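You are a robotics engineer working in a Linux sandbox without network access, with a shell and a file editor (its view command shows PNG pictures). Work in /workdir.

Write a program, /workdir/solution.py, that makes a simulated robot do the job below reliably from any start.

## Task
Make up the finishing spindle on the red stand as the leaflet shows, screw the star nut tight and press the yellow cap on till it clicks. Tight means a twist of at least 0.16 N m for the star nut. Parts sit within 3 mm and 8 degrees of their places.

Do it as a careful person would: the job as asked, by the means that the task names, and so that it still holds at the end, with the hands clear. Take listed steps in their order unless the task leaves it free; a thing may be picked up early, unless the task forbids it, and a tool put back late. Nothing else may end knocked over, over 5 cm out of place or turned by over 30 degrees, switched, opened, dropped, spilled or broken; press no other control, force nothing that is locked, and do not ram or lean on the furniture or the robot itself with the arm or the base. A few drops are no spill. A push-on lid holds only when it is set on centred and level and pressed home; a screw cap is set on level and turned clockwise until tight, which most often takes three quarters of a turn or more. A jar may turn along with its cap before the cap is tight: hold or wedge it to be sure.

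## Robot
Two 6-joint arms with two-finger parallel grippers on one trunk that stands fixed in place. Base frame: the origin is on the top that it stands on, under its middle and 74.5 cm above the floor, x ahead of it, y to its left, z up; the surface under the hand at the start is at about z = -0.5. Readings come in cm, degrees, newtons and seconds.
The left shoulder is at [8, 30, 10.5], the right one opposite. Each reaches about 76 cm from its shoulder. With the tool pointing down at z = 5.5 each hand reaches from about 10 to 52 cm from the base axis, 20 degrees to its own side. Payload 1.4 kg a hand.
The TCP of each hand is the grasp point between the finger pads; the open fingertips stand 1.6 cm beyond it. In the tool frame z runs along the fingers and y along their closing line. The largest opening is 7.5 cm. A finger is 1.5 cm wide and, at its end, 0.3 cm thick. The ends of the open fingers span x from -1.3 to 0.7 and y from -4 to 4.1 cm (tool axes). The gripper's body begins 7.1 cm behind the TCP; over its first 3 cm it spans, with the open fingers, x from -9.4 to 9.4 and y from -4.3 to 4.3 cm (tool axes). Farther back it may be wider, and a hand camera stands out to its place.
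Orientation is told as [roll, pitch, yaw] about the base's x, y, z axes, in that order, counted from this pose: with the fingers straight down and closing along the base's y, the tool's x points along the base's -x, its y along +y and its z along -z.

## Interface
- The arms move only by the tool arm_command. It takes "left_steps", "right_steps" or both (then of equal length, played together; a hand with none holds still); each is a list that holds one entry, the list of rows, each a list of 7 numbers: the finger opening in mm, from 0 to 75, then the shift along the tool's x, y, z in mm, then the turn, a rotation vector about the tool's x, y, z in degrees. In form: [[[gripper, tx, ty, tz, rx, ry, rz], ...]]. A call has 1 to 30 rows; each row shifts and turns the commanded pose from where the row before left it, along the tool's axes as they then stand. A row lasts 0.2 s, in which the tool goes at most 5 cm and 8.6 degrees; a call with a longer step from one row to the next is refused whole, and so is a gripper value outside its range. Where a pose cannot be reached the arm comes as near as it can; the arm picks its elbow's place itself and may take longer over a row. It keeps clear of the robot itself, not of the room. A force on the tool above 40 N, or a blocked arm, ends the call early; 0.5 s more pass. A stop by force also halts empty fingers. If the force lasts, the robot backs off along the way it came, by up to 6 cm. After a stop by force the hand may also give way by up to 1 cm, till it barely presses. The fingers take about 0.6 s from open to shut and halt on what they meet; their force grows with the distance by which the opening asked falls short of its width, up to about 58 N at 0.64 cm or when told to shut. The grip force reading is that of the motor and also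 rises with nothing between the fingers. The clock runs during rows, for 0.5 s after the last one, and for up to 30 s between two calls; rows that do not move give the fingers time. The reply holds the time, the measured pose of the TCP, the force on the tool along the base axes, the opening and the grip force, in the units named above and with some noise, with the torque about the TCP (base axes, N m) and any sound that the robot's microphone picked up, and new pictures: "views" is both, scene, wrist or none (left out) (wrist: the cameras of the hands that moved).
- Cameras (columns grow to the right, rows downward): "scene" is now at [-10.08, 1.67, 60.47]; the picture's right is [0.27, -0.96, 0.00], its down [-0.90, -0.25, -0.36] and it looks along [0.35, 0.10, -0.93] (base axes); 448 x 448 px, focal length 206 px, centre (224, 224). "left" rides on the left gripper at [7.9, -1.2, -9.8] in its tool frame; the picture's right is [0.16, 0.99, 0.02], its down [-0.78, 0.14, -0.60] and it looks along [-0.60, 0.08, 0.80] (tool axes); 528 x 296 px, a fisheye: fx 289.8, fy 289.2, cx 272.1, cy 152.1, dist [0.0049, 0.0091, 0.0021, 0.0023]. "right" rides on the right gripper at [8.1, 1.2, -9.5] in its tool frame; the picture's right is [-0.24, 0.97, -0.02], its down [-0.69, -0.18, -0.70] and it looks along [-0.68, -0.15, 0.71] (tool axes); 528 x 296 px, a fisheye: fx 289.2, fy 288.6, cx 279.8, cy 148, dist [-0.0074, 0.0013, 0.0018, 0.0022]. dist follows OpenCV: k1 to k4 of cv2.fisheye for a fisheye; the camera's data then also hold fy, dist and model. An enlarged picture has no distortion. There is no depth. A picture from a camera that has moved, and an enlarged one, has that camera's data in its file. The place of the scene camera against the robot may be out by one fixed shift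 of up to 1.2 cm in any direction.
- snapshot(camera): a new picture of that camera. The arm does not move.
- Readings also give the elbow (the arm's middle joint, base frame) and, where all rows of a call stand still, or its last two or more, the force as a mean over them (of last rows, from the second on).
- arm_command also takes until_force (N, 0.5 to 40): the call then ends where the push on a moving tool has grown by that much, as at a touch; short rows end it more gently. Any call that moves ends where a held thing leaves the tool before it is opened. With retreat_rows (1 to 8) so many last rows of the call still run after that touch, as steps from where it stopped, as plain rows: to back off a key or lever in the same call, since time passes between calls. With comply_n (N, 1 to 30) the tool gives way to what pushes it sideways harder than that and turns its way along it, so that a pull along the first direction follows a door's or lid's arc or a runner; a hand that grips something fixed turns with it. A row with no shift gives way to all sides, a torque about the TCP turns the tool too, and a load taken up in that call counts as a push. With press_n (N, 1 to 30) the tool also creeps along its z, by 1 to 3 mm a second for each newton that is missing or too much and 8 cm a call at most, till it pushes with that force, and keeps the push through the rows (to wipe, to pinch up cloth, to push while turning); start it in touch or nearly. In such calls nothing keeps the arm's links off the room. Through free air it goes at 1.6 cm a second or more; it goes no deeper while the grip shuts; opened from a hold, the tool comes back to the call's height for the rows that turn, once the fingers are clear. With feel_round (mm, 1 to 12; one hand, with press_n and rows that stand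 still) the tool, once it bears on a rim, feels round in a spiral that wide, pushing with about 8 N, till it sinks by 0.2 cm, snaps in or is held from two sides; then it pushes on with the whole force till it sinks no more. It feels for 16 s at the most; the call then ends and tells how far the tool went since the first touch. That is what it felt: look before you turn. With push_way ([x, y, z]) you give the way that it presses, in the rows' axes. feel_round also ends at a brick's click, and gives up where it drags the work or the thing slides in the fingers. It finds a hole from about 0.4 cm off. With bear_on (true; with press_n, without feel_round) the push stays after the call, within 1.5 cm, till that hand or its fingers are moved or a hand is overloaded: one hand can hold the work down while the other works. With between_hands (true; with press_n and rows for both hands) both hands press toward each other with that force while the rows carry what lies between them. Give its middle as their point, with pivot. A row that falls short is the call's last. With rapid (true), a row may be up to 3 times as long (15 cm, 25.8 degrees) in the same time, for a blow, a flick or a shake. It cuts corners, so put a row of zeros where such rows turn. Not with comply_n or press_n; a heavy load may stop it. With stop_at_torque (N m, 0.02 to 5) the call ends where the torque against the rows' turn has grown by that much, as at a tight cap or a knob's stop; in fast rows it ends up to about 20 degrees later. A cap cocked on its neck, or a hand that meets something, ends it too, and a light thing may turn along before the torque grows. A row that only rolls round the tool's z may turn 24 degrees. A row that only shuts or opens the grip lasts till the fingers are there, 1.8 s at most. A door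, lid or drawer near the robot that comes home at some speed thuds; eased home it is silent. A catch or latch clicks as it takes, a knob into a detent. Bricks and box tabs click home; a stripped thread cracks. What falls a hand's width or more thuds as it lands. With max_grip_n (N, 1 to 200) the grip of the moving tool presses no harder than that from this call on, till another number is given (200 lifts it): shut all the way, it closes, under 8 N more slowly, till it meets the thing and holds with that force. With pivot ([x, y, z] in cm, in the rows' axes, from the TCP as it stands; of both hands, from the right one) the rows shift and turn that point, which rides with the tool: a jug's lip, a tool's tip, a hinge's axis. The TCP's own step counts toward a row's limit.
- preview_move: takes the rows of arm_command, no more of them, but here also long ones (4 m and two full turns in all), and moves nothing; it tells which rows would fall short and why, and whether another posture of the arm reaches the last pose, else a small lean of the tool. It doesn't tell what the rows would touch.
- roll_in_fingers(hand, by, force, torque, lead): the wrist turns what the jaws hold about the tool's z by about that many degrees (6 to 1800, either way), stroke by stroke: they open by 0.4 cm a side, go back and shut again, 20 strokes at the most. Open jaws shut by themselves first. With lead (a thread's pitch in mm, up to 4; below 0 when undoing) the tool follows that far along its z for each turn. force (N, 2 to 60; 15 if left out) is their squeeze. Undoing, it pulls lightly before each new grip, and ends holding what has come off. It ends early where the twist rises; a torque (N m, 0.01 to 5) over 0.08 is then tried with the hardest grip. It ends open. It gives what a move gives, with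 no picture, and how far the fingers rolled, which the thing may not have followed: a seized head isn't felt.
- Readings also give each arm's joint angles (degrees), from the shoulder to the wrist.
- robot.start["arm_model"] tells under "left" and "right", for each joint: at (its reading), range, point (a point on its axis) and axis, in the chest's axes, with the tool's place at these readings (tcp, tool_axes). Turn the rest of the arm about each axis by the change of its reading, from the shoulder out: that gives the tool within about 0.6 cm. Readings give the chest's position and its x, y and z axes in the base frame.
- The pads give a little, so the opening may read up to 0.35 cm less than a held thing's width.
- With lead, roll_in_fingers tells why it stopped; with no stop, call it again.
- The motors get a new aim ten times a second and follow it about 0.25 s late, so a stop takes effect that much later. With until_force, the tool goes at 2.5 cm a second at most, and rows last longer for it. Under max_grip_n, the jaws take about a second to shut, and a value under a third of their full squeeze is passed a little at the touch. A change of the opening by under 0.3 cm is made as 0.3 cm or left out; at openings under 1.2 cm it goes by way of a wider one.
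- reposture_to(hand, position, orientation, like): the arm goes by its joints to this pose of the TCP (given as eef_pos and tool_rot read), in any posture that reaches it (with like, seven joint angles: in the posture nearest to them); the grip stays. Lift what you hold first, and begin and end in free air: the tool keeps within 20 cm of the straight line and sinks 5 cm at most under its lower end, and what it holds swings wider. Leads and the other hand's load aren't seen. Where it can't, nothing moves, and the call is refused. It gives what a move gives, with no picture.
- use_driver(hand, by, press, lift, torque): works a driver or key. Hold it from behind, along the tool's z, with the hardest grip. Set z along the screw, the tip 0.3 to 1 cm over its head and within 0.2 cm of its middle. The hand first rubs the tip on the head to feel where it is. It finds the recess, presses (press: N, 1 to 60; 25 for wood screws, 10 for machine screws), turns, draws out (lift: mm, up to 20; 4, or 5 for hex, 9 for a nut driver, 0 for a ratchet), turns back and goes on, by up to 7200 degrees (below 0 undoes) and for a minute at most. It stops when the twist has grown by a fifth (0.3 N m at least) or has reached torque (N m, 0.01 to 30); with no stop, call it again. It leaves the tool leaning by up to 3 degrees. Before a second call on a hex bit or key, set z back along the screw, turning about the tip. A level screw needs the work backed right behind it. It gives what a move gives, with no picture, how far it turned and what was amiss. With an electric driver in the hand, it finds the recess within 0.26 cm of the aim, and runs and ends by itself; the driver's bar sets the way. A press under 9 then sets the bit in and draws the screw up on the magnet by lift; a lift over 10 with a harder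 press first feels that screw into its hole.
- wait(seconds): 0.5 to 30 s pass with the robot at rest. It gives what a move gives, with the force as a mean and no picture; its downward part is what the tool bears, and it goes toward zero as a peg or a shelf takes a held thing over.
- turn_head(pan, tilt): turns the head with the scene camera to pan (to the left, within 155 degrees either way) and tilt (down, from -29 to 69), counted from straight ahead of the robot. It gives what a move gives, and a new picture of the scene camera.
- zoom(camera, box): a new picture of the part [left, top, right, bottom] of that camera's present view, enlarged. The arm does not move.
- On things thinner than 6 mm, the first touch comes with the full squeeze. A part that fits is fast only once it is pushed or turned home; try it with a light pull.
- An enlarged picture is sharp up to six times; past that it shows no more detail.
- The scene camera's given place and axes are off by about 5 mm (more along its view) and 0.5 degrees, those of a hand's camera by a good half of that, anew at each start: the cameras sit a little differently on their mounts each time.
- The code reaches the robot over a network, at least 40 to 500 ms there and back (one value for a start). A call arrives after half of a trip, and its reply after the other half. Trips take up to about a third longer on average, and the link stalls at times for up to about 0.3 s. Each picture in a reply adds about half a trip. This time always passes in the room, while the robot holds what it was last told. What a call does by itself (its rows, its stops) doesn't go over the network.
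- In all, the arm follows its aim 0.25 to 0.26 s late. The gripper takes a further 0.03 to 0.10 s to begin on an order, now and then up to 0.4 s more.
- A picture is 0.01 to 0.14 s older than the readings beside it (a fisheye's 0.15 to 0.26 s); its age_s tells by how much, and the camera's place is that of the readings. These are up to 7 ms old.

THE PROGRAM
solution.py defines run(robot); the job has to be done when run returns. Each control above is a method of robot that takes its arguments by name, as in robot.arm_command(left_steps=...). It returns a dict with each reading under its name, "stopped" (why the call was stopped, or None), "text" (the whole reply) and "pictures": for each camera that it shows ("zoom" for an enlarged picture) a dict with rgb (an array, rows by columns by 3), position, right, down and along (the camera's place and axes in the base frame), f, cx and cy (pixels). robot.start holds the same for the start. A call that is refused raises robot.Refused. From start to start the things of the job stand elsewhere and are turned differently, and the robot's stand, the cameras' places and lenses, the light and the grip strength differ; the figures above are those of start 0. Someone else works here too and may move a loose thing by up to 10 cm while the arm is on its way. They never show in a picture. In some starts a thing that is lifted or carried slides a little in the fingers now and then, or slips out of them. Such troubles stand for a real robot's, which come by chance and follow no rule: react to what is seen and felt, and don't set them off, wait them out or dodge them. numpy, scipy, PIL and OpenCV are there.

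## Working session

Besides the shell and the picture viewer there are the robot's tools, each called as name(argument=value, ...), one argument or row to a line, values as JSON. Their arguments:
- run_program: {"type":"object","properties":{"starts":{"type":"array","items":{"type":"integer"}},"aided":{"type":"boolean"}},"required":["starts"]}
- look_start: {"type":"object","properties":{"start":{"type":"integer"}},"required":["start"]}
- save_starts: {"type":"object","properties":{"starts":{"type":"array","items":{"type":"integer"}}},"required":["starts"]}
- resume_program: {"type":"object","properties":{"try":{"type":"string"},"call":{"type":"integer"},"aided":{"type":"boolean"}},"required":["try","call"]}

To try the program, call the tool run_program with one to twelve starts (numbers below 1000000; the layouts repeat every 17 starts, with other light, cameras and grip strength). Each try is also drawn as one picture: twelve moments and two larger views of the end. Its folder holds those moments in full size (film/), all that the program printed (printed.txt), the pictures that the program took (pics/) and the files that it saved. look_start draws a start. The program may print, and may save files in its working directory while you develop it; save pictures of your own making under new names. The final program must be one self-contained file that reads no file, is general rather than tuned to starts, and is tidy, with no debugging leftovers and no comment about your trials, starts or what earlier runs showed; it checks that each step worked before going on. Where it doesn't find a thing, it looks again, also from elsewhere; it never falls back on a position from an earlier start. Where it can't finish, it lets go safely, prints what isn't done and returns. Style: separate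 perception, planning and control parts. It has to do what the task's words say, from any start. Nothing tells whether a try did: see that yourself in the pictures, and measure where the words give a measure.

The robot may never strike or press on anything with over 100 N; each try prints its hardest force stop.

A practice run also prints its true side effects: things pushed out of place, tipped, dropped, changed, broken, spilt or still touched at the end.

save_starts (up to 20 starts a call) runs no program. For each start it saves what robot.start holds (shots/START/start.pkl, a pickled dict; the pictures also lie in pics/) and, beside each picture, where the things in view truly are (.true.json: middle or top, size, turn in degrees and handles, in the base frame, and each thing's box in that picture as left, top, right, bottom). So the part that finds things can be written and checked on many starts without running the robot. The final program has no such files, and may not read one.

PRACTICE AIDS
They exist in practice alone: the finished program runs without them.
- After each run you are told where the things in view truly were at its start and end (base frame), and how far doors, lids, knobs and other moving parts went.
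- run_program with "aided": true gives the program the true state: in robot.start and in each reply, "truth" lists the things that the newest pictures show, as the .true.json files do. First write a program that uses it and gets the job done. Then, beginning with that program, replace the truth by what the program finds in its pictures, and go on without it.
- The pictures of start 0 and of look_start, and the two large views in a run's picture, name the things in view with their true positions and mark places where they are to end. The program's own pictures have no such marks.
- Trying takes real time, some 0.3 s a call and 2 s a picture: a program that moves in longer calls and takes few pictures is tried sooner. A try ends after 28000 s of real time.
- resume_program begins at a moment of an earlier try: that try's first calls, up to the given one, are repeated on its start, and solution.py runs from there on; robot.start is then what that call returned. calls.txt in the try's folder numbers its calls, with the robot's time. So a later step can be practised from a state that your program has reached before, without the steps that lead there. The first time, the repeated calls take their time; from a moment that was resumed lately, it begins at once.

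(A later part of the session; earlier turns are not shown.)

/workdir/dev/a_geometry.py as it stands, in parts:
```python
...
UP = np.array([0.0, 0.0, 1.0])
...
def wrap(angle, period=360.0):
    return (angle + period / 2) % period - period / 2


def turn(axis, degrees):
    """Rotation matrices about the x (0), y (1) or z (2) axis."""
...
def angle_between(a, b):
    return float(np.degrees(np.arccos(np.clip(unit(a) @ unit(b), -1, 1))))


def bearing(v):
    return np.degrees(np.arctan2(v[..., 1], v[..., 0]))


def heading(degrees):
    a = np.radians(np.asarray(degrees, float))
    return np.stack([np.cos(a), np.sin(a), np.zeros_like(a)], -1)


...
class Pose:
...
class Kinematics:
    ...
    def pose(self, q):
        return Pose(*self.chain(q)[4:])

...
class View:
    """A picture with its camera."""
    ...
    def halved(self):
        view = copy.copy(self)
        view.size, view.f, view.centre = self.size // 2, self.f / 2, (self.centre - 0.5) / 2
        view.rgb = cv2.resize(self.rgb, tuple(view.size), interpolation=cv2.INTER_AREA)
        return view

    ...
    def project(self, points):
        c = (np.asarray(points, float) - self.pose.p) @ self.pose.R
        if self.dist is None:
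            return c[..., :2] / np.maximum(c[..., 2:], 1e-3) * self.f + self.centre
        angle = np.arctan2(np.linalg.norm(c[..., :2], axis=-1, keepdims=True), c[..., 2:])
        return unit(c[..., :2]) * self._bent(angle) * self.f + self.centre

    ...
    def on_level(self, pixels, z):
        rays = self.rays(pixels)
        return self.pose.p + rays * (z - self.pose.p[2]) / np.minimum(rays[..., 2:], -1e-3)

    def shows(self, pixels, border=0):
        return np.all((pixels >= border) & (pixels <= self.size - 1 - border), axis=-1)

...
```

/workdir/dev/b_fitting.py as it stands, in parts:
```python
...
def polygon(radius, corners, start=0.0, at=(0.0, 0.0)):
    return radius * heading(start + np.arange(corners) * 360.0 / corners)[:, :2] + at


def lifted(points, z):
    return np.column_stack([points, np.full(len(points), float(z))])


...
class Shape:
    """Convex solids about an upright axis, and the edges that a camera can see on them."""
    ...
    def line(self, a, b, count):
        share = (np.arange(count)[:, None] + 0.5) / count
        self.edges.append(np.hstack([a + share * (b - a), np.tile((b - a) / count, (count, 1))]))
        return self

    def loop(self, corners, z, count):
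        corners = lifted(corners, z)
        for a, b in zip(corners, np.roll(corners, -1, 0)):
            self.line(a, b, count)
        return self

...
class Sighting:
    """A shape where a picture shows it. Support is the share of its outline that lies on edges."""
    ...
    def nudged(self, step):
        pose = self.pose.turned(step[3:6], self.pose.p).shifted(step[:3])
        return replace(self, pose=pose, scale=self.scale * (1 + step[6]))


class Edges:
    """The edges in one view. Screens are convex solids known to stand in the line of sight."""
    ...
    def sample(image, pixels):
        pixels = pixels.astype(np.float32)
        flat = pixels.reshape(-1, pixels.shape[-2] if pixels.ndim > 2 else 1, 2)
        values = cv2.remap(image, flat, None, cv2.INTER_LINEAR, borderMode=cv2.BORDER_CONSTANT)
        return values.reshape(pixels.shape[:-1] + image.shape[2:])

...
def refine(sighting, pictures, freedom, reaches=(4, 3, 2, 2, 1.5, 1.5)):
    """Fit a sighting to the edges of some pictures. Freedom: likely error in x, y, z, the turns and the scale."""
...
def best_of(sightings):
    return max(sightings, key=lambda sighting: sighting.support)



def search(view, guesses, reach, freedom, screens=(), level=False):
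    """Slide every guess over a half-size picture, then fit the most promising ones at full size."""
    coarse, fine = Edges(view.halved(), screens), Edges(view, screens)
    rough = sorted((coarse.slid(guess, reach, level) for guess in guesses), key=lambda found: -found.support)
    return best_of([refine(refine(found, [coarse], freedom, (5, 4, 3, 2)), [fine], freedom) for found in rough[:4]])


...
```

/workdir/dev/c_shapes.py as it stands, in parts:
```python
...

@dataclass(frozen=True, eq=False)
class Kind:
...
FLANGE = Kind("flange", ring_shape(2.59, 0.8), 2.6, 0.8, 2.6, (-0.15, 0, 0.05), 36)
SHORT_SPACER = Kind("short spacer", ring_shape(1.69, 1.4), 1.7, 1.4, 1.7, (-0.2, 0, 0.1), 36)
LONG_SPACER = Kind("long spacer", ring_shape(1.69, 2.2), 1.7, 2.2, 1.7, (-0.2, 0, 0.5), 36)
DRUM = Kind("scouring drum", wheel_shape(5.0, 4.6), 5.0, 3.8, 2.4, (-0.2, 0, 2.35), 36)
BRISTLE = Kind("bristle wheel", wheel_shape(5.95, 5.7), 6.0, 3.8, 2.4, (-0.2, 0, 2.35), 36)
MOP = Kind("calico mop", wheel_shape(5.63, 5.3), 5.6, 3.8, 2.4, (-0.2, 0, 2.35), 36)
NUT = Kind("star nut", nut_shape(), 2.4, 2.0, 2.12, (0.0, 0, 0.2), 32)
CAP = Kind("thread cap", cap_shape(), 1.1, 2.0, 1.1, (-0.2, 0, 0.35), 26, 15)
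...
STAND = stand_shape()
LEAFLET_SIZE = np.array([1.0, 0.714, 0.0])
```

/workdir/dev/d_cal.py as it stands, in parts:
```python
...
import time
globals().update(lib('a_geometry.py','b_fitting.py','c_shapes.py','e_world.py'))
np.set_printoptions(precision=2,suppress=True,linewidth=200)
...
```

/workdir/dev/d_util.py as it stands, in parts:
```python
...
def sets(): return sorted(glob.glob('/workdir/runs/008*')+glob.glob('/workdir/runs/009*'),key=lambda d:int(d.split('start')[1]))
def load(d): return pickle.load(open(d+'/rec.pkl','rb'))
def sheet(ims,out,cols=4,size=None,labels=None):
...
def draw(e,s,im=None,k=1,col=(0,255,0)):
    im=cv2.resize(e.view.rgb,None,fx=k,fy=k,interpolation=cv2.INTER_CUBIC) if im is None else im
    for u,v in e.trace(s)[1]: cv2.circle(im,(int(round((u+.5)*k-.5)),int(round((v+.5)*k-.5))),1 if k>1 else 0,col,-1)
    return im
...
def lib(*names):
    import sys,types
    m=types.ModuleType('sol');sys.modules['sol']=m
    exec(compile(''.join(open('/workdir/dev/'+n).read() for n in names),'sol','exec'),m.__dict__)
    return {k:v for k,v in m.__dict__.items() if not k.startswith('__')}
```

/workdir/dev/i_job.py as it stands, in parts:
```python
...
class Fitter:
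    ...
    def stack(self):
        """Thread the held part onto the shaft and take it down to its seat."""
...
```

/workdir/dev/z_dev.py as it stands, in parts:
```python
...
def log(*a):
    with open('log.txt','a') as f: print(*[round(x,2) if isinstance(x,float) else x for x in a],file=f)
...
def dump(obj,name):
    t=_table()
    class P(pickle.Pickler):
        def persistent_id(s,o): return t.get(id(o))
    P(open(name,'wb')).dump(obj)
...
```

View /workdir/pics/m.png

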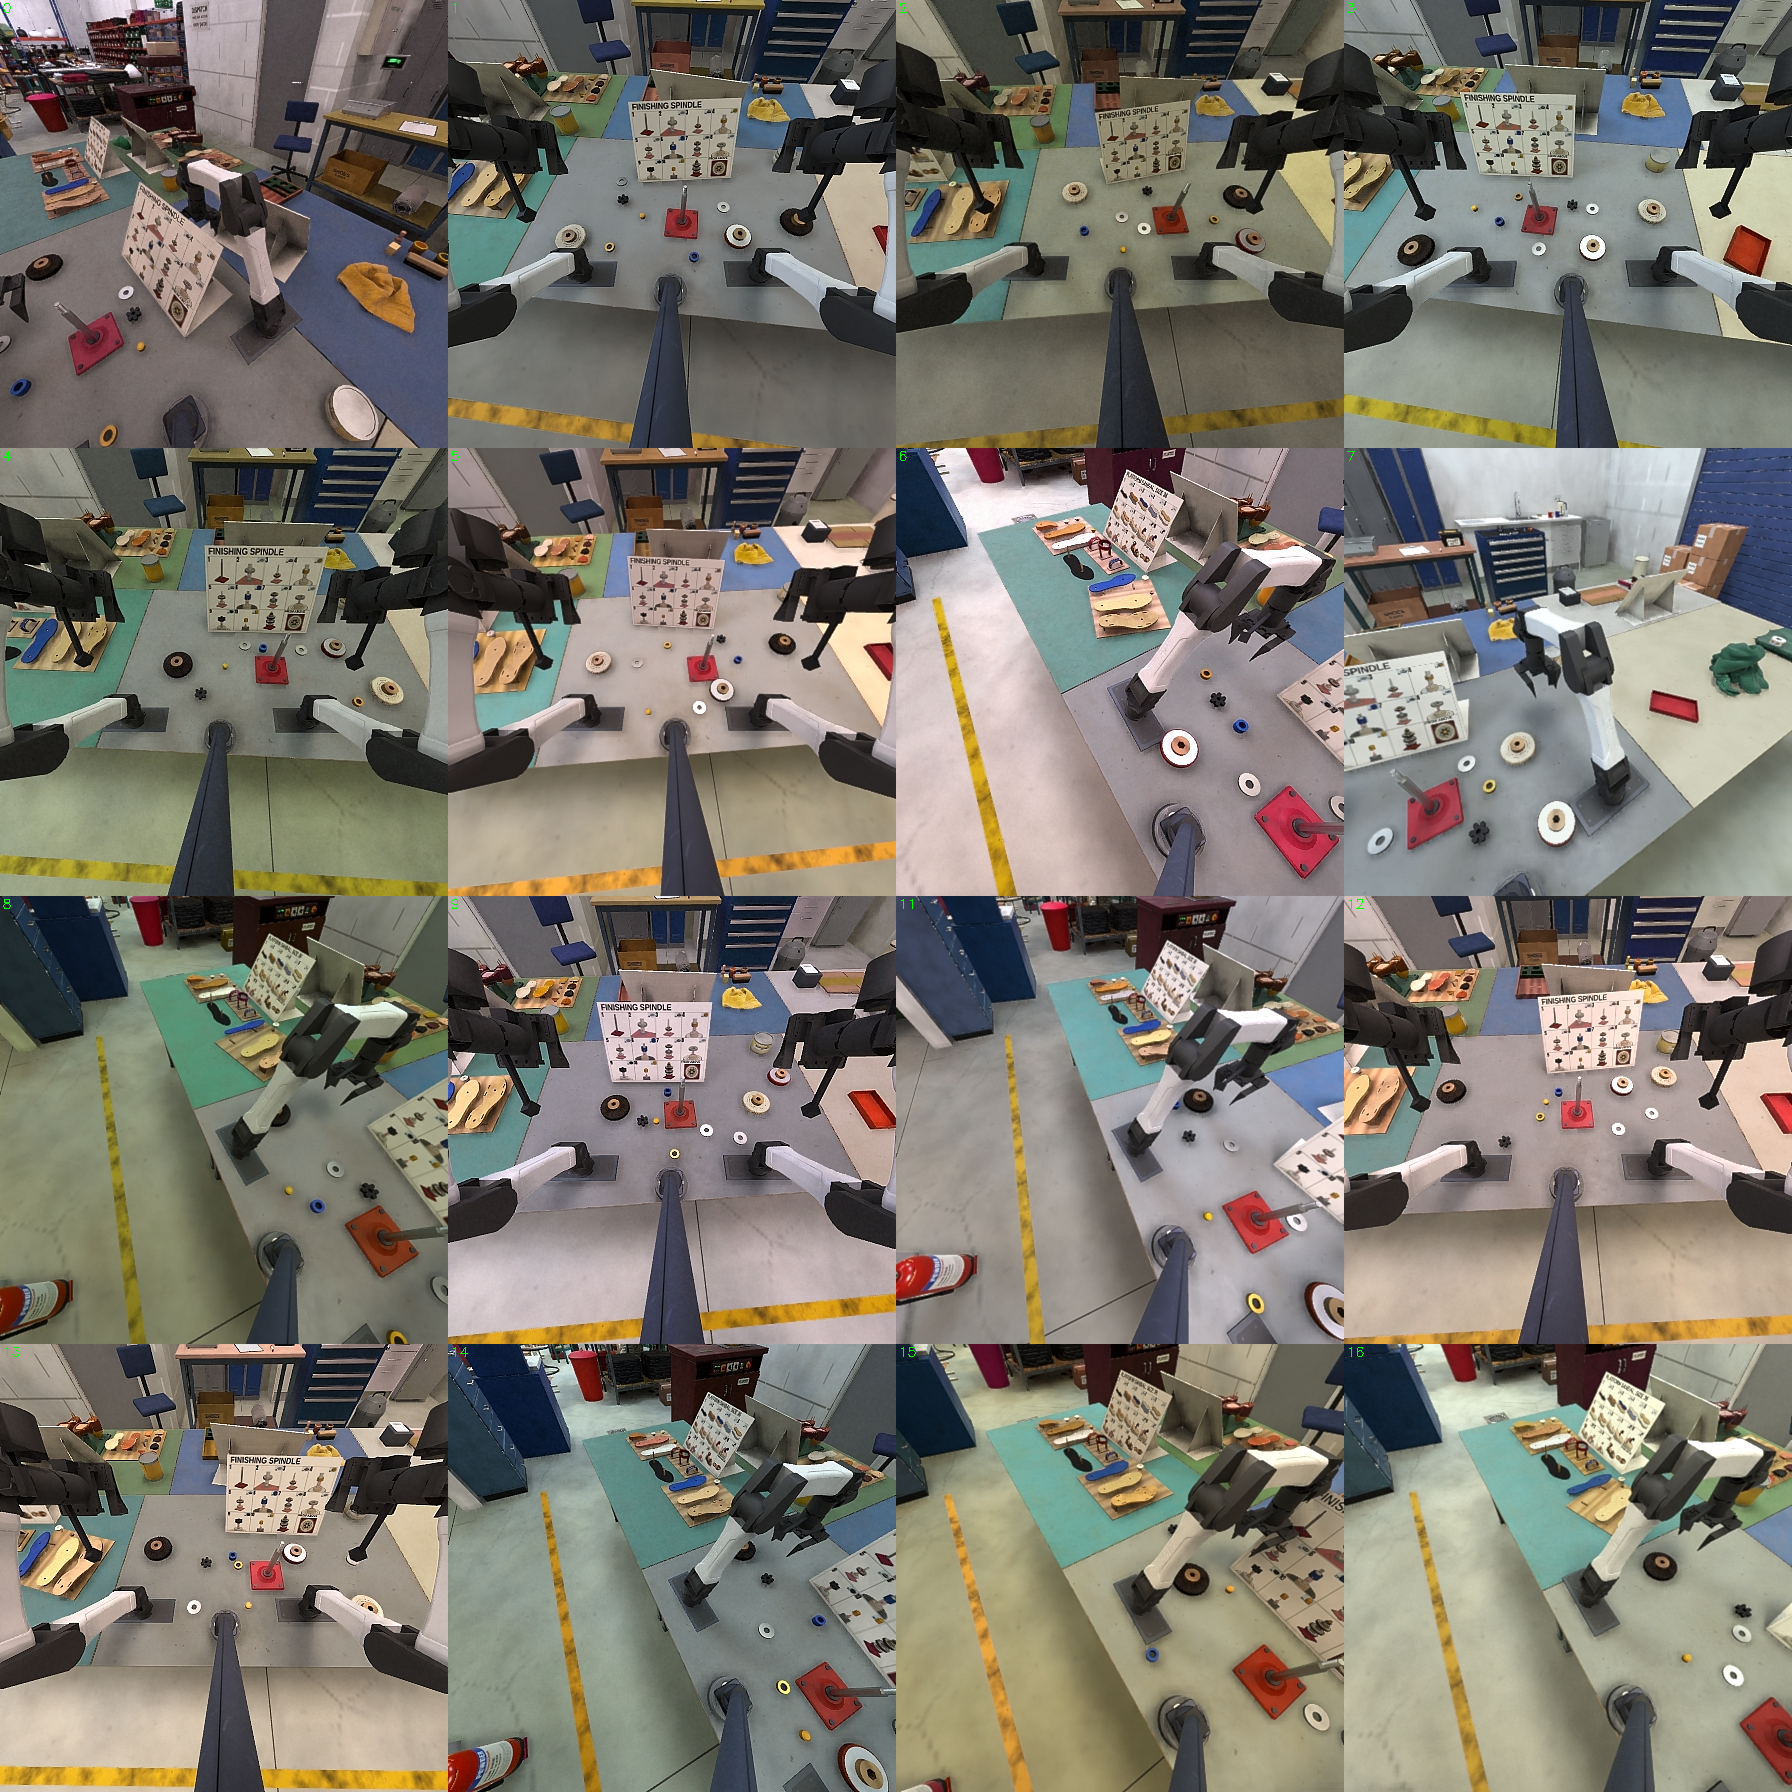

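```bash
cd /workdir/dev; python - <<'EOF'
s=open('c_shapes.py').read()
s=s.replace('''@dataclass(frozen=True, eq=False)''','''def leaflet_shape():
    """The leaflet's border and the lines between its panels, one unit wide, from the middle of its lower edge."""
    shape = Shape().loop(on_leaflet(np.array([[0, 0], [1, 0], [1, 1], [0, 1]]))[:, :2], 0, 40)
    for across in PANEL_COLUMNS[1:-1]:
        shape.line(*on_leaflet(np.array([[across, PANEL_ROWS[0]], [across, PANEL_ROWS[-1]]])), 20)
    for down in PANEL_ROWS[:-1]:
        shape.line(*on_leaflet(np.array([[PANEL_COLUMNS[0], down], [PANEL_COLUMNS[-1], down]])), 20)
    return shape


def on_leaflet(shares):
    """Points in the leaflet's frame for shares of the page's width and height, counted from its upper left corner."""
    return np.stack([shares[..., 0] - 0.5, 1 - shares[..., 1], 0 * shares[..., 0]], -1) * LEAFLET_SIZE


@dataclass(frozen=True, eq=False)''')
s+='''LEAFLET_SLOPE = 60.0
PANEL_COLUMNS, PANEL_ROWS = np.linspace(0.02, 0.98, 5), np.linspace(0.1, 0.98, 4)
LEAFLET = leaflet_shape()
'''
open('c_shapes.py','w').write(s)
EOF
cat > f_survey.py <<'EOF'


# ======================================================================================
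# Perception: the bench from the head camera
# ======================================================================================

TABLE_HEIGHT, USUAL_SCALE = -0.5, 0.96


def colours_at(view, points):
    pixels = view.project(points)
    return Edges.sample(view.rgb.astype(np.float32), pixels[view.shows(pixels)]) if view.shows(pixels).any() else None


def red_patches(view):
    """Places on the table, within the arms' reach, of red patches about as large as the stand's plate."""
    tone = cv2.blur(view.rgb.astype(np.float32), (3, 3)) + 5
    tone /= np.median(tone, (0, 1))
    labels, count = ndimage.label(tone[..., 0] > 1.6 * tone[..., 1:].max(2))
    patches = []
    for label in np.flatnonzero(np.bincount(labels.ravel())[1:] > 60) + 1:
        points = view.on_level(np.argwhere(labels == label)[:, ::-1], TABLE_HEIGHT + 1)
        (x, y), sides, _ = cv2.minAreaRect(points[:, :2].astype(np.float32))
        if np.hypot(x, y) < 65 and 5 < min(sides) and max(sides) < 24:
            patches.append((np.abs(np.array(sides) - 12.5).sum(), x, y))
    return [np.array([x, y, TABLE_HEIGHT]) for _, x, y in sorted(patches)]


def sight_stand(view, place):
    guesses = [Sighting(STAND, Pose(place, turn(2, yaw)), scale) for yaw in range(0, 90, 6) for scale in (0.92, 0.98, 1.04)]
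    freedom, edges = [1, 1, 0.15, 0.3, 0.3, 5, 0.04], [Edges(view)]
    found = search(view, guesses, 3, freedom, level=True)
    return best_of([refine(found.nudged([0, 0, 0, 0, 0, yaw, 0]), edges, freedom) for yaw in (0, 90)])


def leaflet_guesses(view, stand):
    """Bright boards that lean back behind the stand and face it, best first."""
    around, away, skew, width = (a.ravel() for a in np.meshgrid(
        np.arange(-135, 136, 3), np.arange(15, 42, 1.5), np.arange(-30, 31, 5), np.arange(36, 49, 3)))
    origins = stand + away[:, None] * heading(around)
    axes = turn(2, around + skew - 90) @ turn(0, LEAFLET_SLOPE)
    paper = cv2.morphologyEx(view.rgb.min(2), cv2.MORPH_CLOSE, np.ones((3, 3)))
    paper = np.log(cv2.GaussianBlur(paper.astype(np.float32), (0, 0), 1) + 10)
    border = np.array([place for share in np.linspace(0.08, 0.92, 6)
                       for place in [(share, 0), (share, 1), (0, share), (1, share)]])
    inward = (border == 0) * 1.0 - (border == 1)
    inner, outer = (view.project(origins[:, None] + width[:, None, None] * (
        on_leaflet(border + step * inward) @ axes.swapaxes(1, 2))) for step in (0.022, -0.022))
    rise = Edges.sample(paper, inner) - Edges.sample(paper, outer)
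    scores = (np.clip(rise, -0.1, 0.25) * view.shows(inner) * view.shows(outer)).mean(1)
    return [Sighting(LEAFLET, Pose(origins[i], axes[i]), width[i]) for i in np.argsort(-scores)[:12]]


def sight_leaflet(view, guesses):
    freedom = [2, 2, 0.1, 0.7, 0.7, 5, 0.05]
    coarse, fine = [Edges(view.halved())], [Edges(view)]
    return best_of([refine(refine(guess, coarse, freedom, (8, 6, 4, 3, 2)), fine, freedom) for guess in guesses])
EOF
python - <<'EOF'
s=open('b_fitting.py').read()
s=s.replace('''        pixels = pixels.astype(np.float32)
        flat = pixels.reshape(-1, pixels.shape[-2] if pixels.ndim > 2 else 1, 2)
        values = cv2.remap(image, flat, None, cv2.INTER_LINEAR, borderMode=cv2.BORDER_CONSTANT)
        return values.reshape(pixels.shape[:-1] + image.shape[2:])''','''        flat = pixels.astype(np.float32).reshape(1, -1, 2)
        values = [cv2.remap(image, flat[:, first:first + 32000], None, cv2.INTER_LINEAR)
                  for first in range(0, flat.shape[1], 32000)]
        return np.concatenate(values, 1).reshape(pixels.shape[:-1] + image.shape[2:])''').replace('\n\n\n\ndef search','\n\n\ndef search')
open('b_fitting.py','w').write(s)
EOF
cat > d_s1.py <<'EOF'
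from d_util import *
import time
globals().update(lib('a_geometry.py','b_fitting.py','c_shapes.py','e_world.py','f_sight.py','f_survey.py'))
np.set_printoptions(precision=2,suppress=True,linewidth=200)
ims=[];L=[];out={}
for d in sets():
    D=load(d);r=D['rec'];V=lambda t,i=0:View([x for x in r if x['tag']==t][i]['pic'])
    t0=time.time();P=red_patches(V('start'));s=sight_stand(V('stand'),P[0]);t1=time.time()
    alt=refine(s.nudged([0,0,0,0,0,90,0]),[Edges(V('stand'))],[1,1,.15,.3,.3,5,.04])
    T=[t for t in D['truth'] if t['name']=='spindle leaflet'][0];z=T['foot_top_z'][0]
    sc=np.mean([t['size'][0]/{'calico mop':11.2,'bristle wheel':12,'scouring drum':10}[t['name']] for t in D['truth'] if t['name'] in('calico mop','bristle wheel','scouring drum')])
    G=leaflet_guesses(V('start'),s.pose.p);t2=time.time();l0=sight_leaflet(V('leaf0'),G);l=sight_leaflet(V('leaf1'),[l0]);t3=time.time()
    c=l.pose(on_leaflet(np.array([.5,.5]))*l.scale);rel=l.pose.p-s.pose.p
    print(d.split('start')[1],len(P),s.pose.p,'dz %.2f ds %.3f yaw %.1f sup %.2f/%.2f'%(s.pose.p[2]-z,s.scale-sc,wrap(s.pose.yaw,180),s.support,alt.support),'| L',c-T['centre'],'dyaw %.1f w %.1f slope %.1f sup %.2f %.2f away %.0f skew %.0f'%(wrap(l.pose.yaw-T['yaw']),l.scale,angle_between(l.pose.axis,UP),l0.support,l.support,np.linalg.norm(rel),wrap(l.pose.yaw+90-bearing(rel))),'t %.1f %.1f %.1f'%(t1-t0,t2-t1,t3-t2))
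    ims.append(draw(Edges(V('leaf0')),l0));L.append(d.split('start')[1]);out[d]=(s.pose.p,s.pose.R,s.scale,l.pose.p,l.pose.R,l.scale)
pickle.dump(out,open('s1.pkl','wb'))
sheet(ims[:12],'m.png',4,360,L)
EOF
python d_s1.py
```

```text
0 1 [31.57 13.6  -0.5 ] dz 0.00 ds -0.005 yaw -84.2 sup 0.71/0.61 | L [ 1.03  1.85 -0.26] dyaw 0.3 w 44.2 slope 59.8 sup 0.64 0.62 away 20 skew -16 t 0.4 0.5 0.2
1 1 [24.11 -3.85 -0.5 ] dz -0.20 ds -0.014 yaw -5.8 sup 0.77/0.58 | L [-3.22  0.53 -0.68] dyaw -1.7 w 41.7 slope 59.5 sup 0.67 0.77 away 23 skew 7 t 0.4 0.4 0.2
2 1 [ 25.7  -20.61  -0.5 ] dz -0.10 ds 0.003 yaw 3.9 sup 0.67/0.51 | L [-0.96 -0.6  -0.28] dyaw -0.0 w 39.6 slope 59.7 sup 0.56 0.64 away 25 skew -3 t 0.4 0.5 0.2
3 2 [25.56 10.89 -0.49] dz 0.21 ds 0.008 yaw -6.7 sup 0.74/0.59 | L [-2.09 -0.55  0.11] dyaw 1.3 w 42.5 slope 59.7 sup 0.52 0.73 away 24 skew -21 t 0.4 0.4 0.2
4 1 [ 24.74 -18.94  -0.5 ] dz -0.40 ds -0.011 yaw -2.6 sup 0.72/0.52 | L [ 9.44 -1.28 -3.43] dyaw 0.3 w 36.2 slope 60.6 sup 0.22 0.24 away 34 skew -3 t 0.4 0.5 0.2
5 1 [ 25.39 -12.51  -0.5 ] dz 0.20 ds -0.019 yaw 4.3 sup 0.76/0.63 | L [-3.21 -1.17 -0.21] dyaw 1.4 w 38.4 slope 60.1 sup 0.69 0.73 away 26 skew -30 t 0.4 0.4 0.2
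6 1 [ 22.81 -10.47  -0.5 ] dz 0.30 ds -0.013 yaw 4.5 sup 0.74/0.61 | L [-3.47  1.06 -0.08] dyaw -1.9 w 38.6 slope 59.8 sup 0.68 0.75 away 24 skew -20 t 0.4 0.5 0.2
7 1 [27.43 12.11 -0.49] dz 0.51 ds -0.006 yaw -4.8 sup 0.75/0.58 | L [-2.54  1.92  0.26] dyaw 0.9 w 42.0 slope 59.8 sup 0.59 0.66 away 24 skew -34 t 0.4 0.4 0.2
8 1 [26.34 -7.49 -0.5 ] dz -0.20 ds 0.000 yaw -3.8 sup 0.77/0.63 | L [-0.98  1.74 -0.47] dyaw 1.5 w 40.4 slope 59.6 sup 0.70 0.72 away 22 skew -28 t 0.4 0.6 0.2
9 1 [26.25 -3.17 -0.49] dz 0.21 ds -0.007 yaw 3.8 sup 0.74/0.61 | L [-2.73  0.64 -0.01] dyaw -0.3 w 42.1 slope 59.9 sup 0.69 0.75 away 20 skew -29 t 0.4 0.4 0.2
11 1 [24.68 -4.12 -0.5 ] dz -0.00 ds -0.022 yaw -5.9 sup 0.77/0.60 | L [-2.16  1.45 -0.42] dyaw -0.1 w 38.6 slope 59.6 sup 0.58 0.68 away 24 skew 32 t 0.4 0.5 0.2
12 1 [26.24 -3.48 -0.5 ] dz 0.00 ds 0.002 yaw 2.2 sup 0.75/0.60 | L [-0.89  0.49 -0.1 ] dyaw 0.5 w 39.6 slope 59.7 sup 0.61 0.67 away 24 skew 23 t 0.4 0.4 0.2
13 1 [ 20.39 -16.93  -0.5 ] dz -0.20 ds -0.006 yaw -0.2 sup 0.75/0.60 | L [-1.2  -0.39 -0.14] dyaw 0.6 w 42.4 slope 61.2 sup 0.56 0.73 away 22 skew 10 t 0.4 0.5 0.2
14 1 [ 25.65 -11.28  -0.5 ] dz -0.40 ds -0.016 yaw -1.4 sup 0.72/0.61 | L [-1.23 -0.3  -0.71] dyaw 1.0 w 41.4 slope 60.0 sup 0.70 0.71 away 21 skew -28 t 0.4 0.4 0.2
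15 1 [24.84 -3.47 -0.51] dz 0.29 ds -0.009 yaw 4.9 sup 0.75/0.59 | L [-2.25 -1.38 -0.02] dyaw 1.0 w 44.7 slope 59.9 sup 0.65 0.71 away 18 skew -25 t 0.4 0.5 0.2
16 1 [ 28.36 -18.63  -0.5 ] dz 0.50 ds -0.018 yaw 1.7 sup 0.76/0.60 | L [-2.07 10.29  0.11] dyaw 2.3 w 41.0 slope 59.7 sup 0.42 0.60 away 22 skew -10 t 0.4 0.4 0.2
1002 1 [ 27.28 -20.56  -0.5 ] dz 0.50 ds -0.011 yaw 1.1 sup 0.75/0.56 | L [-2.19 -1.82  0.36] dyaw -0.4 w 41.2 slope 61.0 sup 0.45 0.66 away 22 skew 13 t 0.4 0.5 0.2
1003 1 [29.94 12.29 -0.5 ] dz 0.00 ds -0.009 yaw -84.8 sup 0.75/0.63 | L [-0.55  0.71 -0.1 ] dyaw -0.3 w 44.3 slope 60.7 sup 0.63 0.63 away 20 skew -16 t 0.4 0.4 0.2
5006 1 [25.59 -7.94 -0.5 ] dz -0.20 ds -0.001 yaw -3.7 sup 0.74/0.62 | L [-1.77  1.33 -0.43] dyaw 1.7 w 40.4 slope 59.8 sup 0.66 0.71 away 22 skew -28 t 0.5 0.6 0.2
123456 1 [ 25.44 -19.63  -0.5 ] dz -0.10 ds -0.006 yaw 3.8 sup 0.77/0.58 | L [-1.5   0.26 -0.39] dyaw -0.0 w 39.3 slope 59.7 sup 0.61 0.64 away 25 skew -3 t 0.4 0.4 0.2
```

View /workdir/pics/m.png

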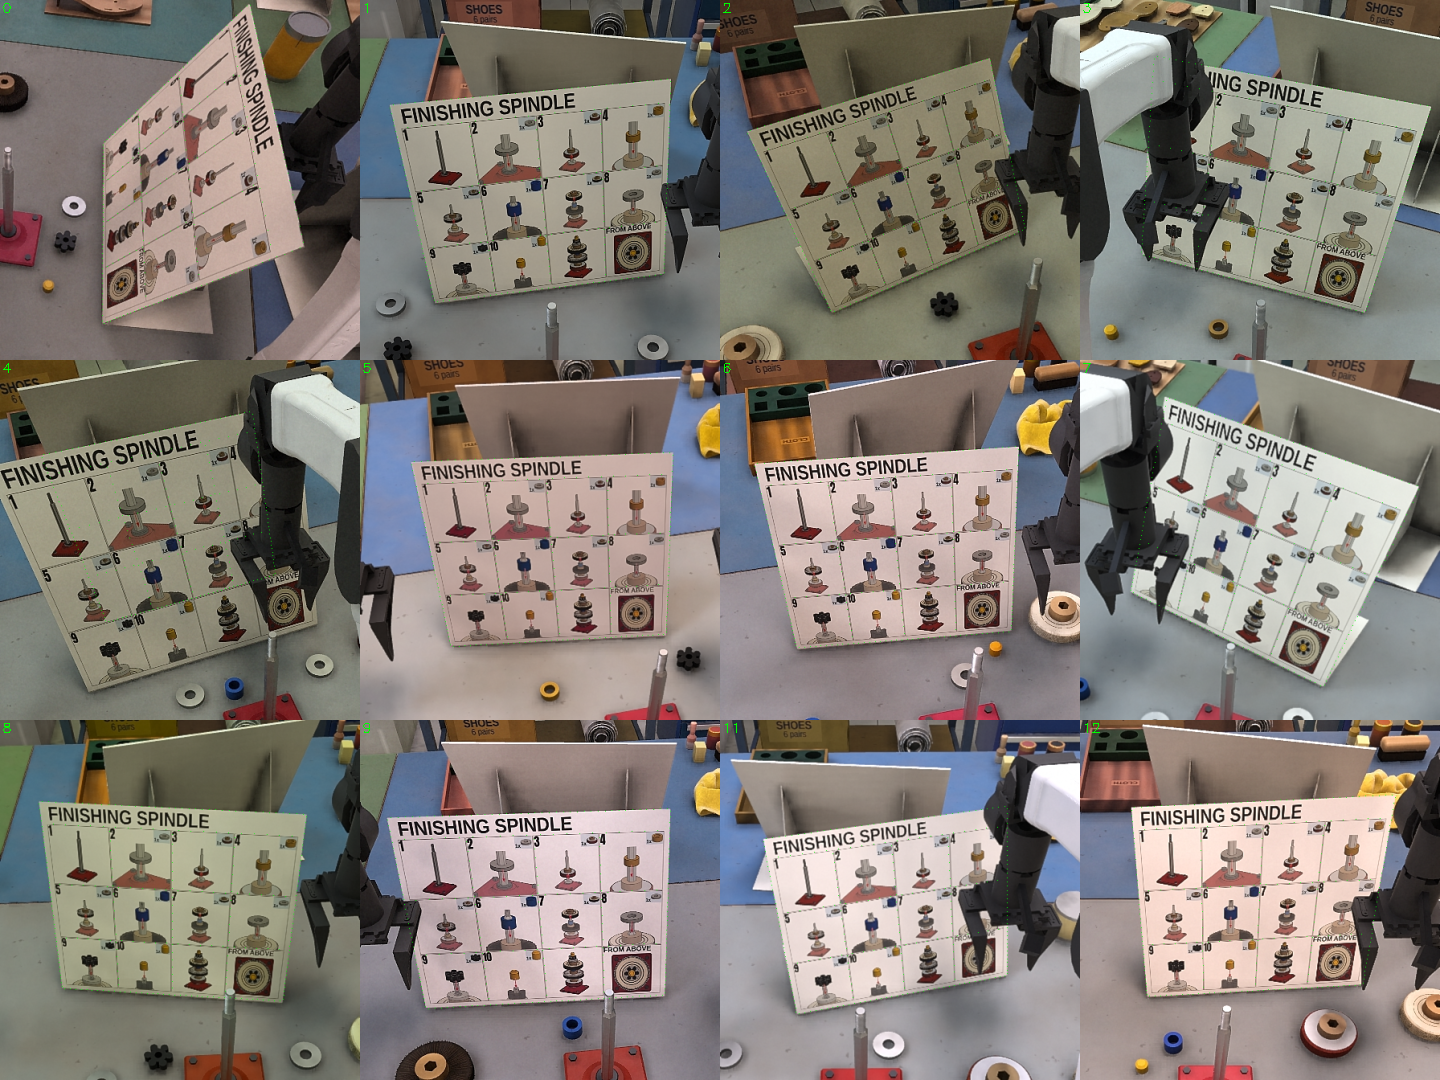

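```bash
cd /workdir/dev; python - <<'EOF'
s=open('f_survey.py').read()
a=s.index('def leaflet_guesses');b=s.index('def sight_leaflet')
s=s[:a]+'''def leaflet_guesses(view, stand):
    """Bright boards with a dark title that lean back behind the stand and face it, best first."""
    around, away, skew, width = (a.ravel() for a in np.meshgrid(
        np.arange(-135, 136, 3), np.arange(14, 36, 1.5), np.arange(-45, 46, 5), np.arange(36, 49, 3)))
    origins = stand + away[:, None] * heading(around)
    axes = turn(2, around + skew - 90) @ turn(0, LEAFLET_SLOPE)
    grey = np.log(view.rgb.min(2).astype(np.float32) + 10)
    paper = cv2.GaussianBlur(cv2.morphologyEx(grey, cv2.MORPH_CLOSE, np.ones((5, 5))), (0, 0), 1)
    ink = paper - cv2.GaussianBlur(grey, (0, 0), 1.5)

    def read(image, shares):
        pixels = view.project(origins[:, None] + width[:, None, None] * (on_leaflet(shares) @ axes.swapaxes(1, 2)))
        return np.where(view.shows(pixels), Edges.sample(image, pixels), np.nan)

    steps = np.linspace(0.08, 0.92, 6)
    border = np.array([place for share in steps for place in [(share, 0), (share, 1), (0, share), (1, share)]])
    inward = 0.022 * ((border == 0) * 1.0 - (border == 1))
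    signs = np.hstack([read(paper, border + inward) - read(paper, border - inward),
                       read(ink, np.array([(0.65 * share, 0.05) for share in steps])) - 0.15])
    scores = np.nansum(np.clip(signs, -0.1, 0.25), 1)
    guesses = []
    for _ in range(24):
        i = scores.argmax()
        guesses.append(Sighting(LEAFLET, Pose(origins[i], axes[i]), width[i]))
        scores[np.linalg.norm(origins - origins[i], axis=1) < 2] = -np.inf
    return guesses


'''+s[b:]+'''

def icon_colours(view, leaflet, step):
    """The colours, as shares of the paper's white, of the small picture that shows the part for a step."""
    row, column = divmod(step - 1, 4)

    def patch(left, top, right, bottom):
        shares = np.stack(np.meshgrid(np.linspace(left, right, 48), np.linspace(top, bottom, 40)), -1)
        points = leaflet.pose(on_leaflet(shares + [PANEL_COLUMNS[column + 1], PANEL_ROWS[row]]) * leaflet.scale)
        return Edges.sample(view.rgb.astype(np.float32), view.project(points))

    return patch(-0.075, -0.01, 0.01, 0.08) / np.maximum(np.percentile(patch(-0.12, 0, 0, 0.12), 75, (0, 1)), 1)
'''
open('f_survey.py','w').write(s)
s=open('d_s1.py').read()
s=s.replace("ims.append(draw(Edges(V('leaf0')),l0))","ims.append(np.hstack([np.clip(icon_colours(V('leaf1'),l,k)*235,0,255).astype(np.uint8) for k in range(2,11)]))").replace("sheet(ims[:12],'m.png',4,360,L)","sheet(ims,'m.png',2,800,L)")
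open('d_s1.py','w').write(s)
EOF
python d_s1.py | cut -d'|' -f2
```

```text
 L [ 1.03  1.85 -0.26] dyaw 0.3 w 44.2 slope 59.8 sup 0.64 0.62 away 20 skew -16 t 0.4 0.8 0.3
 L [-3.22  0.53 -0.67] dyaw -1.7 w 41.7 slope 59.5 sup 0.67 0.77 away 23 skew 7 t 0.5 0.6 0.3
 L [-0.95 -0.61 -0.29] dyaw -0.0 w 39.6 slope 59.7 sup 0.57 0.64 away 25 skew -3 t 0.4 0.8 0.3
 L [-2.09 -0.55  0.11] dyaw 1.3 w 42.5 slope 59.7 sup 0.52 0.73 away 24 skew -21 t 0.4 0.6 0.3
 L [-2.96  1.05 -0.92] dyaw -0.8 w 45.2 slope 58.7 sup 0.57 0.73 away 20 skew -13 t 0.4 0.8 0.3
 L [-3.21 -1.17 -0.22] dyaw 1.4 w 38.4 slope 60.1 sup 0.69 0.73 away 26 skew -30 t 0.4 0.6 0.3
 L [-3.48  1.06 -0.08] dyaw -1.9 w 38.6 slope 59.8 sup 0.68 0.75 away 24 skew -20 t 0.4 0.7 0.3
 L [-2.52  1.94  0.26] dyaw 0.8 w 42.0 slope 59.8 sup 0.59 0.65 away 24 skew -34 t 0.4 0.6 0.3
 L [-0.98  1.74 -0.47] dyaw 1.5 w 40.4 slope 59.6 sup 0.70 0.72 away 22 skew -28 t 0.4 0.7 0.3
 L [-2.73  0.64 -0.01] dyaw -0.3 w 42.1 slope 59.9 sup 0.69 0.75 away 20 skew -29 t 0.4 0.7 0.3
 L [-2.16  1.45 -0.42] dyaw -0.1 w 38.6 slope 59.6 sup 0.58 0.68 away 24 skew 32 t 0.4 0.6 0.3
 L [-0.89  0.49 -0.1 ] dyaw 0.5 w 39.6 slope 59.7 sup 0.64 0.66 away 24 skew 23 t 0.4 0.8 0.3
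 L [-1.2  -0.39 -0.14] dyaw 0.6 w 42.4 slope 61.2 sup 0.56 0.73 away 22 skew 10 t 0.4 0.6 0.3
 L [-1.23 -0.3  -0.71] dyaw 1.0 w 41.4 slope 60.0 sup 0.70 0.71 away 21 skew -29 t 0.4 0.7 0.3
 L [-2.25 -1.38 -0.01] dyaw 1.0 w 44.7 slope 59.9 sup 0.66 0.71 away 18 skew -25 t 0.4 0.8 0.3
 L [-1.01  0.45  0.21] dyaw -0.1 w 41.0 slope 60.3 sup 0.45 0.65 away 22 skew 13 t 0.4 0.6 0.4
 L [-2.18 -1.83  0.35] dyaw -0.4 w 41.2 slope 60.9 sup 0.45 0.66 away 22 skew 13 t 0.4 0.8 0.3
 L [-0.55  0.71 -0.1 ] dyaw -0.3 w 44.3 slope 60.7 sup 0.63 0.63 away 20 skew -16 t 0.4 0.6 0.3
 L [-1.78  1.33 -0.43] dyaw 1.7 w 40.4 slope 59.8 sup 0.66 0.71 away 22 skew -28 t 0.4 0.7 0.3
 L [-1.5   0.26 -0.39] dyaw -0.0 w 39.3 slope 59.7 sup 0.61 0.64 away 25 skew -3 t 0.4 0.6 0.3
```

View /workdir/pics/m.png

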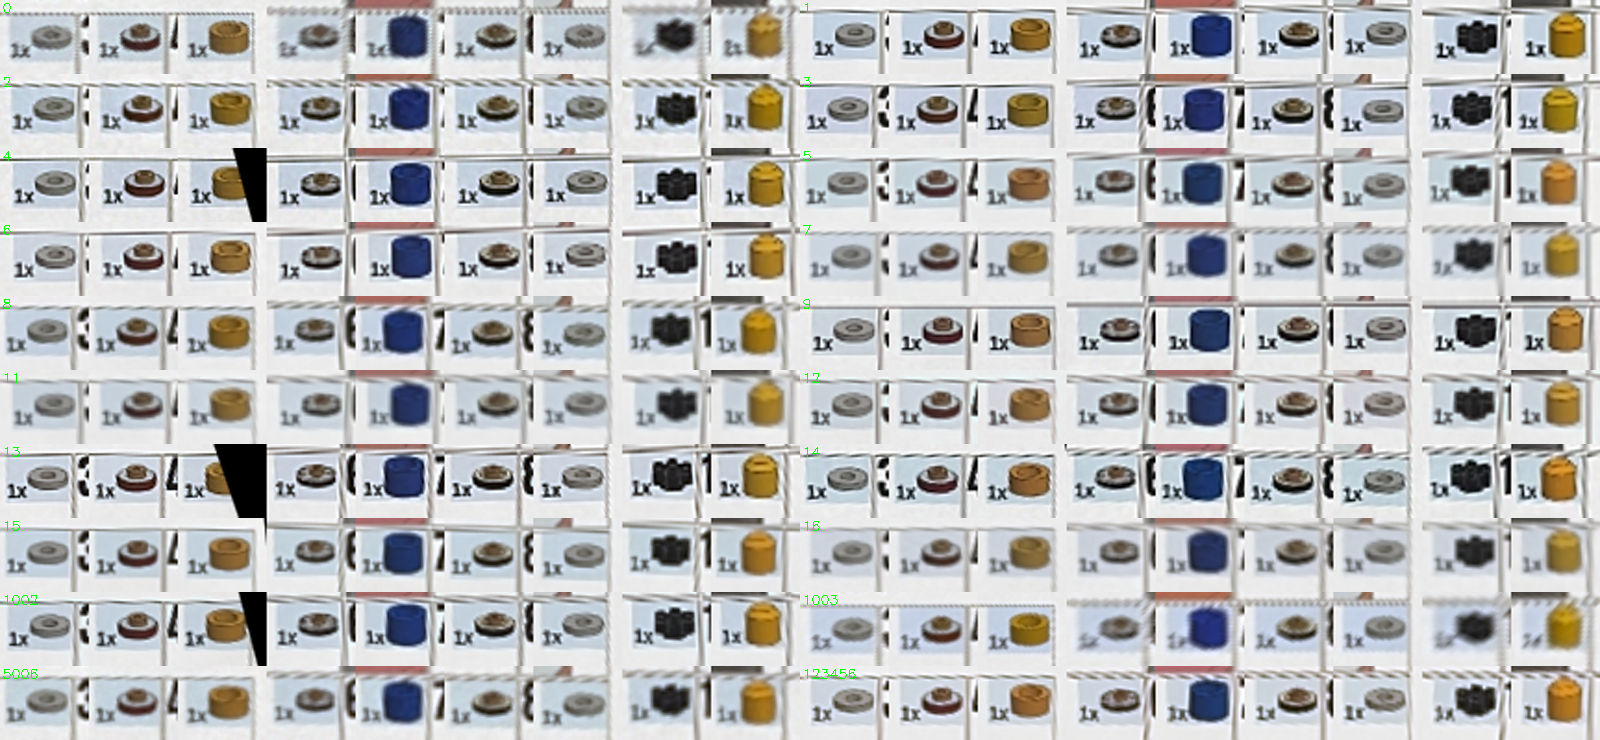

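```bash
cd /workdir/dev; python - <<'EOF'
s=open('f_survey.py').read()
s=s[:s.index('def icon_colours')]+'''def panel_colour(view, leaflet, step, *boxes):
    """The colour, as shares of the paper's white, within boxes given as shares of a step's panel."""
    row, column = divmod(step - 1, 4)
    corner, size = [PANEL_COLUMNS[column], PANEL_ROWS[row]], [np.diff(PANEL_COLUMNS)[0], np.diff(PANEL_ROWS)[0]]

    def colours(left, top, right, bottom):
        shares = np.array(list(itertools.product(np.linspace(left, right, 16), np.linspace(top, bottom, 16))))
        return colours_at(view, leaflet.pose(on_leaflet(corner + shares * size) * leaflet.scale))

    return np.median(np.vstack([colours(*box) for box in boxes]), 0) / np.percentile(colours(0, 0.5, 1, 1), 70, 0)


def read_leaflet(view, leaflet):
    """The parts in the order shown. A spacer is told by its icon, a wheel by its face in the panel that follows."""

    def matched(printed, seen):
        return min(itertools.permutations(printed), key=lambda kinds: sum(
            colour_gap(colour, printed[kind]) ** 2 for kind, colour in zip(kinds, seen)))

    faces = [panel_colour(view, leaflet, step, (0.2, 0.88, 0.3, 0.96), (0.7, 0.88, 0.8, 0.96)) for step in (4, 6, 8)]
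    icons = [panel_colour(view, leaflet, step, (0.87, 0.07, 0.95, 0.14)) for step in (4, 6)]
    return faces, icons
'''
s=s.replace('''    pixels = view.project(points)
    return Edges.sample(view.rgb.astype(np.float32), pixels[view.shows(pixels)]) if view.shows(pixels).any() else None
''','''    return Edges.sample(view.rgb, view.project(points)) + 4.0


def colour_gap(a, b):
    """How unlike two colours are; a difference in hue counts more than one in brightness."""
    ratio = np.log(np.divide(a, b))
    return float(np.hypot(ratio.mean(), 4 * ratio.std()))
''')
open('f_survey.py','w').write(s)
EOF
cat > d_s2.py <<'EOF'
from d_util import *
import time
globals().update(lib('a_geometry.py','b_fitting.py','c_shapes.py','e_world.py','f_sight.py','f_survey.py'))
np.set_printoptions(precision=2,suppress=True,linewidth=200,floatmode='fixed')
S=pickle.load(open('s1.pkl','rb'));KS=[FLANGE,SHORT_SPACER,LONG_SPACER,DRUM,BRISTLE,MOP,NUT,CAP];C={k:[] for k in KS};R=[]
for d in sets():
    D=load(d);r=D['rec'];V=lambda t,i=0:View([x for x in r if x['tag']==t][i]['pic']);s=S[d]
    f,i=read_leaflet(V('leaf1'),Sighting(LEAFLET,Pose(s[3],s[4]),s[5]));R.append(f+i)
    for x in r:
        for k in KS:
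            if k.name in x['tag']:
                v=View(x['pic']);p=v.on_level(v.centre,s[0][2]+k.height/2);p[2]=s[0][2]
                f=search(v,[Sighting(k.shape,Pose(p,turn(2,y)),s[2]) for y in (range(0,60,10) if k.six_sided else [0])],4,[1,1,.05,.2,.2,5,.005],level=True)
                rad,z={DRUM:(3.8,2.2),BRISTLE:(4.5,2.2),MOP:(4.2,2.2),NUT:(1.1,2),CAP:(.5,2)}.get(k,((1+k.radius)/2,k.height))
                c=np.median(colours_at(v,f.pose(lifted(polygon(rad,24),z)*f.scale)),0);m=np.median(colours_at(v,f.pose(lifted(polygon(k.radius+2,24),0)*f.scale)),0)
                if f.support>.45:C[k].append([*(c/m),f.support])
R=np.array(R);print(np.median(R,0),R.std(0))
for j in range(5):print(np.array([[colour_gap(x[j],m) for m in np.median(R,0)] for x in R]).max(0)[j],np.array([[colour_gap(x[j],m) for m in np.median(R,0)] for x in R]).min(0))
for k in KS:
    c=np.array(C[k]);m=np.median(c,0);print(k.name,len(c),m,c.min(0),c.max(0),np.sort([colour_gap(x[:3],m[:3]) for x in c])[-5:])
EOF
python d_s2.py
```

```text
[[0.85 0.86 0.87]
 [0.33 0.33 0.33]
 [0.89 0.88 0.83]
 [0.59 0.44 0.23]
 [0.17 0.24 0.46]] [[0.02 0.01 0.01]
 [0.01 0.00 0.01]
 [0.02 0.02 0.02]
 [0.13 0.09 0.06]
 [0.01 0.01 0.03]]
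0.08472160846499804 [0.00 0.95 0.11 1.75 1.99]
0.12054285523615767 [0.92 0.02 0.93 1.48 1.68]
0.0524778970735 [0.14 0.93 0.01 1.61 2.12]
3.564368635019053 [1.51 1.29 1.37 0.09 2.93]
0.44125467163801935 [1.75 1.37 1.88 2.93 0.09]
flange 13 [1.00 1.00 1.00 0.75] [0.48 0.62 0.61 0.51] [1.48 1.47 1.55 0.88] [0.42 0.42 0.67 0.75 0.88]
short spacer 1 [1.49 1.29 0.68 0.89] [1.49 1.29 0.68 0.89] [1.49 1.29 0.68 0.89] [0.00]
long spacer 1 [0.52 1.59 1.48 0.49] [0.52 1.59 1.48 0.49] [0.52 1.59 1.48 0.49] [0.00]
numpy/_core/fromnumeric.py:3860: RuntimeWarning: Mean of empty slice.
  return _methods._mean(a, axis=axis, dtype=dtype,
numpy/_core/_methods.py:144: RuntimeWarning: invalid value encountered in scalar divide
  ret = ret.dtype.type(ret / rcount)
Traceback (most recent call last):
  File "/workdir/dev/d_s2.py", line 20, in <module>
    c=np.array(C[k]);m=np.median(c,0);print(k.name,len(c),m,c.min(0),c.max(0),np.sort([colour_gap(x[:3],m[:3]) for x in c])[-5:])
                                                            ~~~~~^^^
ValueError: zero-size array to reduction operation minimum which has no identity
```

```bash
cd /workdir/dev; sed -i 's/v.on_level(v.centre,/v.on_level(v.size\/2,/' d_s2.py; sed -i 's/    return faces, icons/    return faces, icons+[panel_colour(view, leaflet, step, (0.84, 0.06, 0.96, 0.2)) for step in (3, 5, 7)]/' f_survey.py; sed -i 's/for j in range(5)/for j in range(5,8)/' d_s2.py; cat >> d_s2.py <<'EOF'
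ims=[]
for d in [sets()[1],sets()[0]]:
    r=load(d)['rec'];v=View([x for x in r if x['tag']=='leaf1'][0]['pic']);s=S[d]
    sh=np.stack(np.meshgrid(np.linspace(0,1,800),np.linspace(0,1,600)),-1);ims.append(Edges.sample(v.rgb,v.project(Pose(s[3],s[4])(on_leaflet(sh)*s[5]))))
sheet(ims,'m.png',2)
EOF
python d_s2.py
```

```text
[[0.85 0.86 0.87]
 [0.33 0.33 0.33]
 [0.89 0.88 0.83]
 [0.59 0.44 0.23]
 [0.17 0.24 0.46]
 [0.56 0.54 0.54]
 [0.58 0.58 0.57]
 [0.57 0.55 0.52]] [[0.02 0.01 0.01]
 [0.01 0.00 0.01]
 [0.02 0.02 0.02]
 [0.13 0.09 0.06]
 [0.01 0.01 0.03]
 [0.03 0.04 0.04]
 [0.02 0.02 0.02]
 [0.02 0.02 0.02]]
0.20104275605264219 [0.37 0.42 0.40 1.39 1.83 0.02 0.02 0.05]
0.11281810918636302 [0.34 0.46 0.35 1.56 1.81 0.03 0.01 0.09]
0.11286688458047066 [0.39 0.46 0.38 1.39 1.89 0.04 0.06 0.02]
flange 40 [1.39 1.37 1.41 0.87] [0.96 0.92 0.95 0.49] [1.77 1.88 1.91 0.90] [0.33 0.34 0.34 0.38 0.39]
short spacer 20 [1.49 1.24 0.53 0.89] [1.13 0.86 0.20 0.86] [2.10 1.90 1.13 0.92] [0.67 0.71 1.05 1.48 1.80]
long spacer 19 [0.38 0.66 1.28 0.91] [0.31 0.48 0.99 0.89] [0.48 0.78 1.51 0.92] [0.32 0.38 0.42 0.43 0.50]
scouring drum 20 [1.55 1.60 1.73 0.88] [0.22 0.20 0.22 0.51] [2.22 2.20 2.28 0.91] [0.31 0.38 0.47 0.96 2.04]
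bristle wheel 20 [0.31 0.26 0.24 0.71] [0.26 0.22 0.20 0.49] [0.37 0.31 0.29 0.78] [0.16 0.17 0.20 0.24 0.24]
calico mop 16 [1.50 1.50 1.35 0.75] [1.28 1.23 1.18 0.55] [1.82 1.82 1.65 0.78] [0.19 0.20 0.20 0.20 0.21]
star nut 20 [0.33 0.32 0.35 0.75] [0.26 0.25 0.27 0.72] [0.46 0.48 0.53 0.78] [0.26 0.26 0.29 0.31 0.41]
thread cap 19 [1.55 1.31 0.35 0.85] [1.20 1.03 0.21 0.80] [1.86 1.51 0.82 0.91] [0.90 0.92 0.93 1.01 1.49]
```

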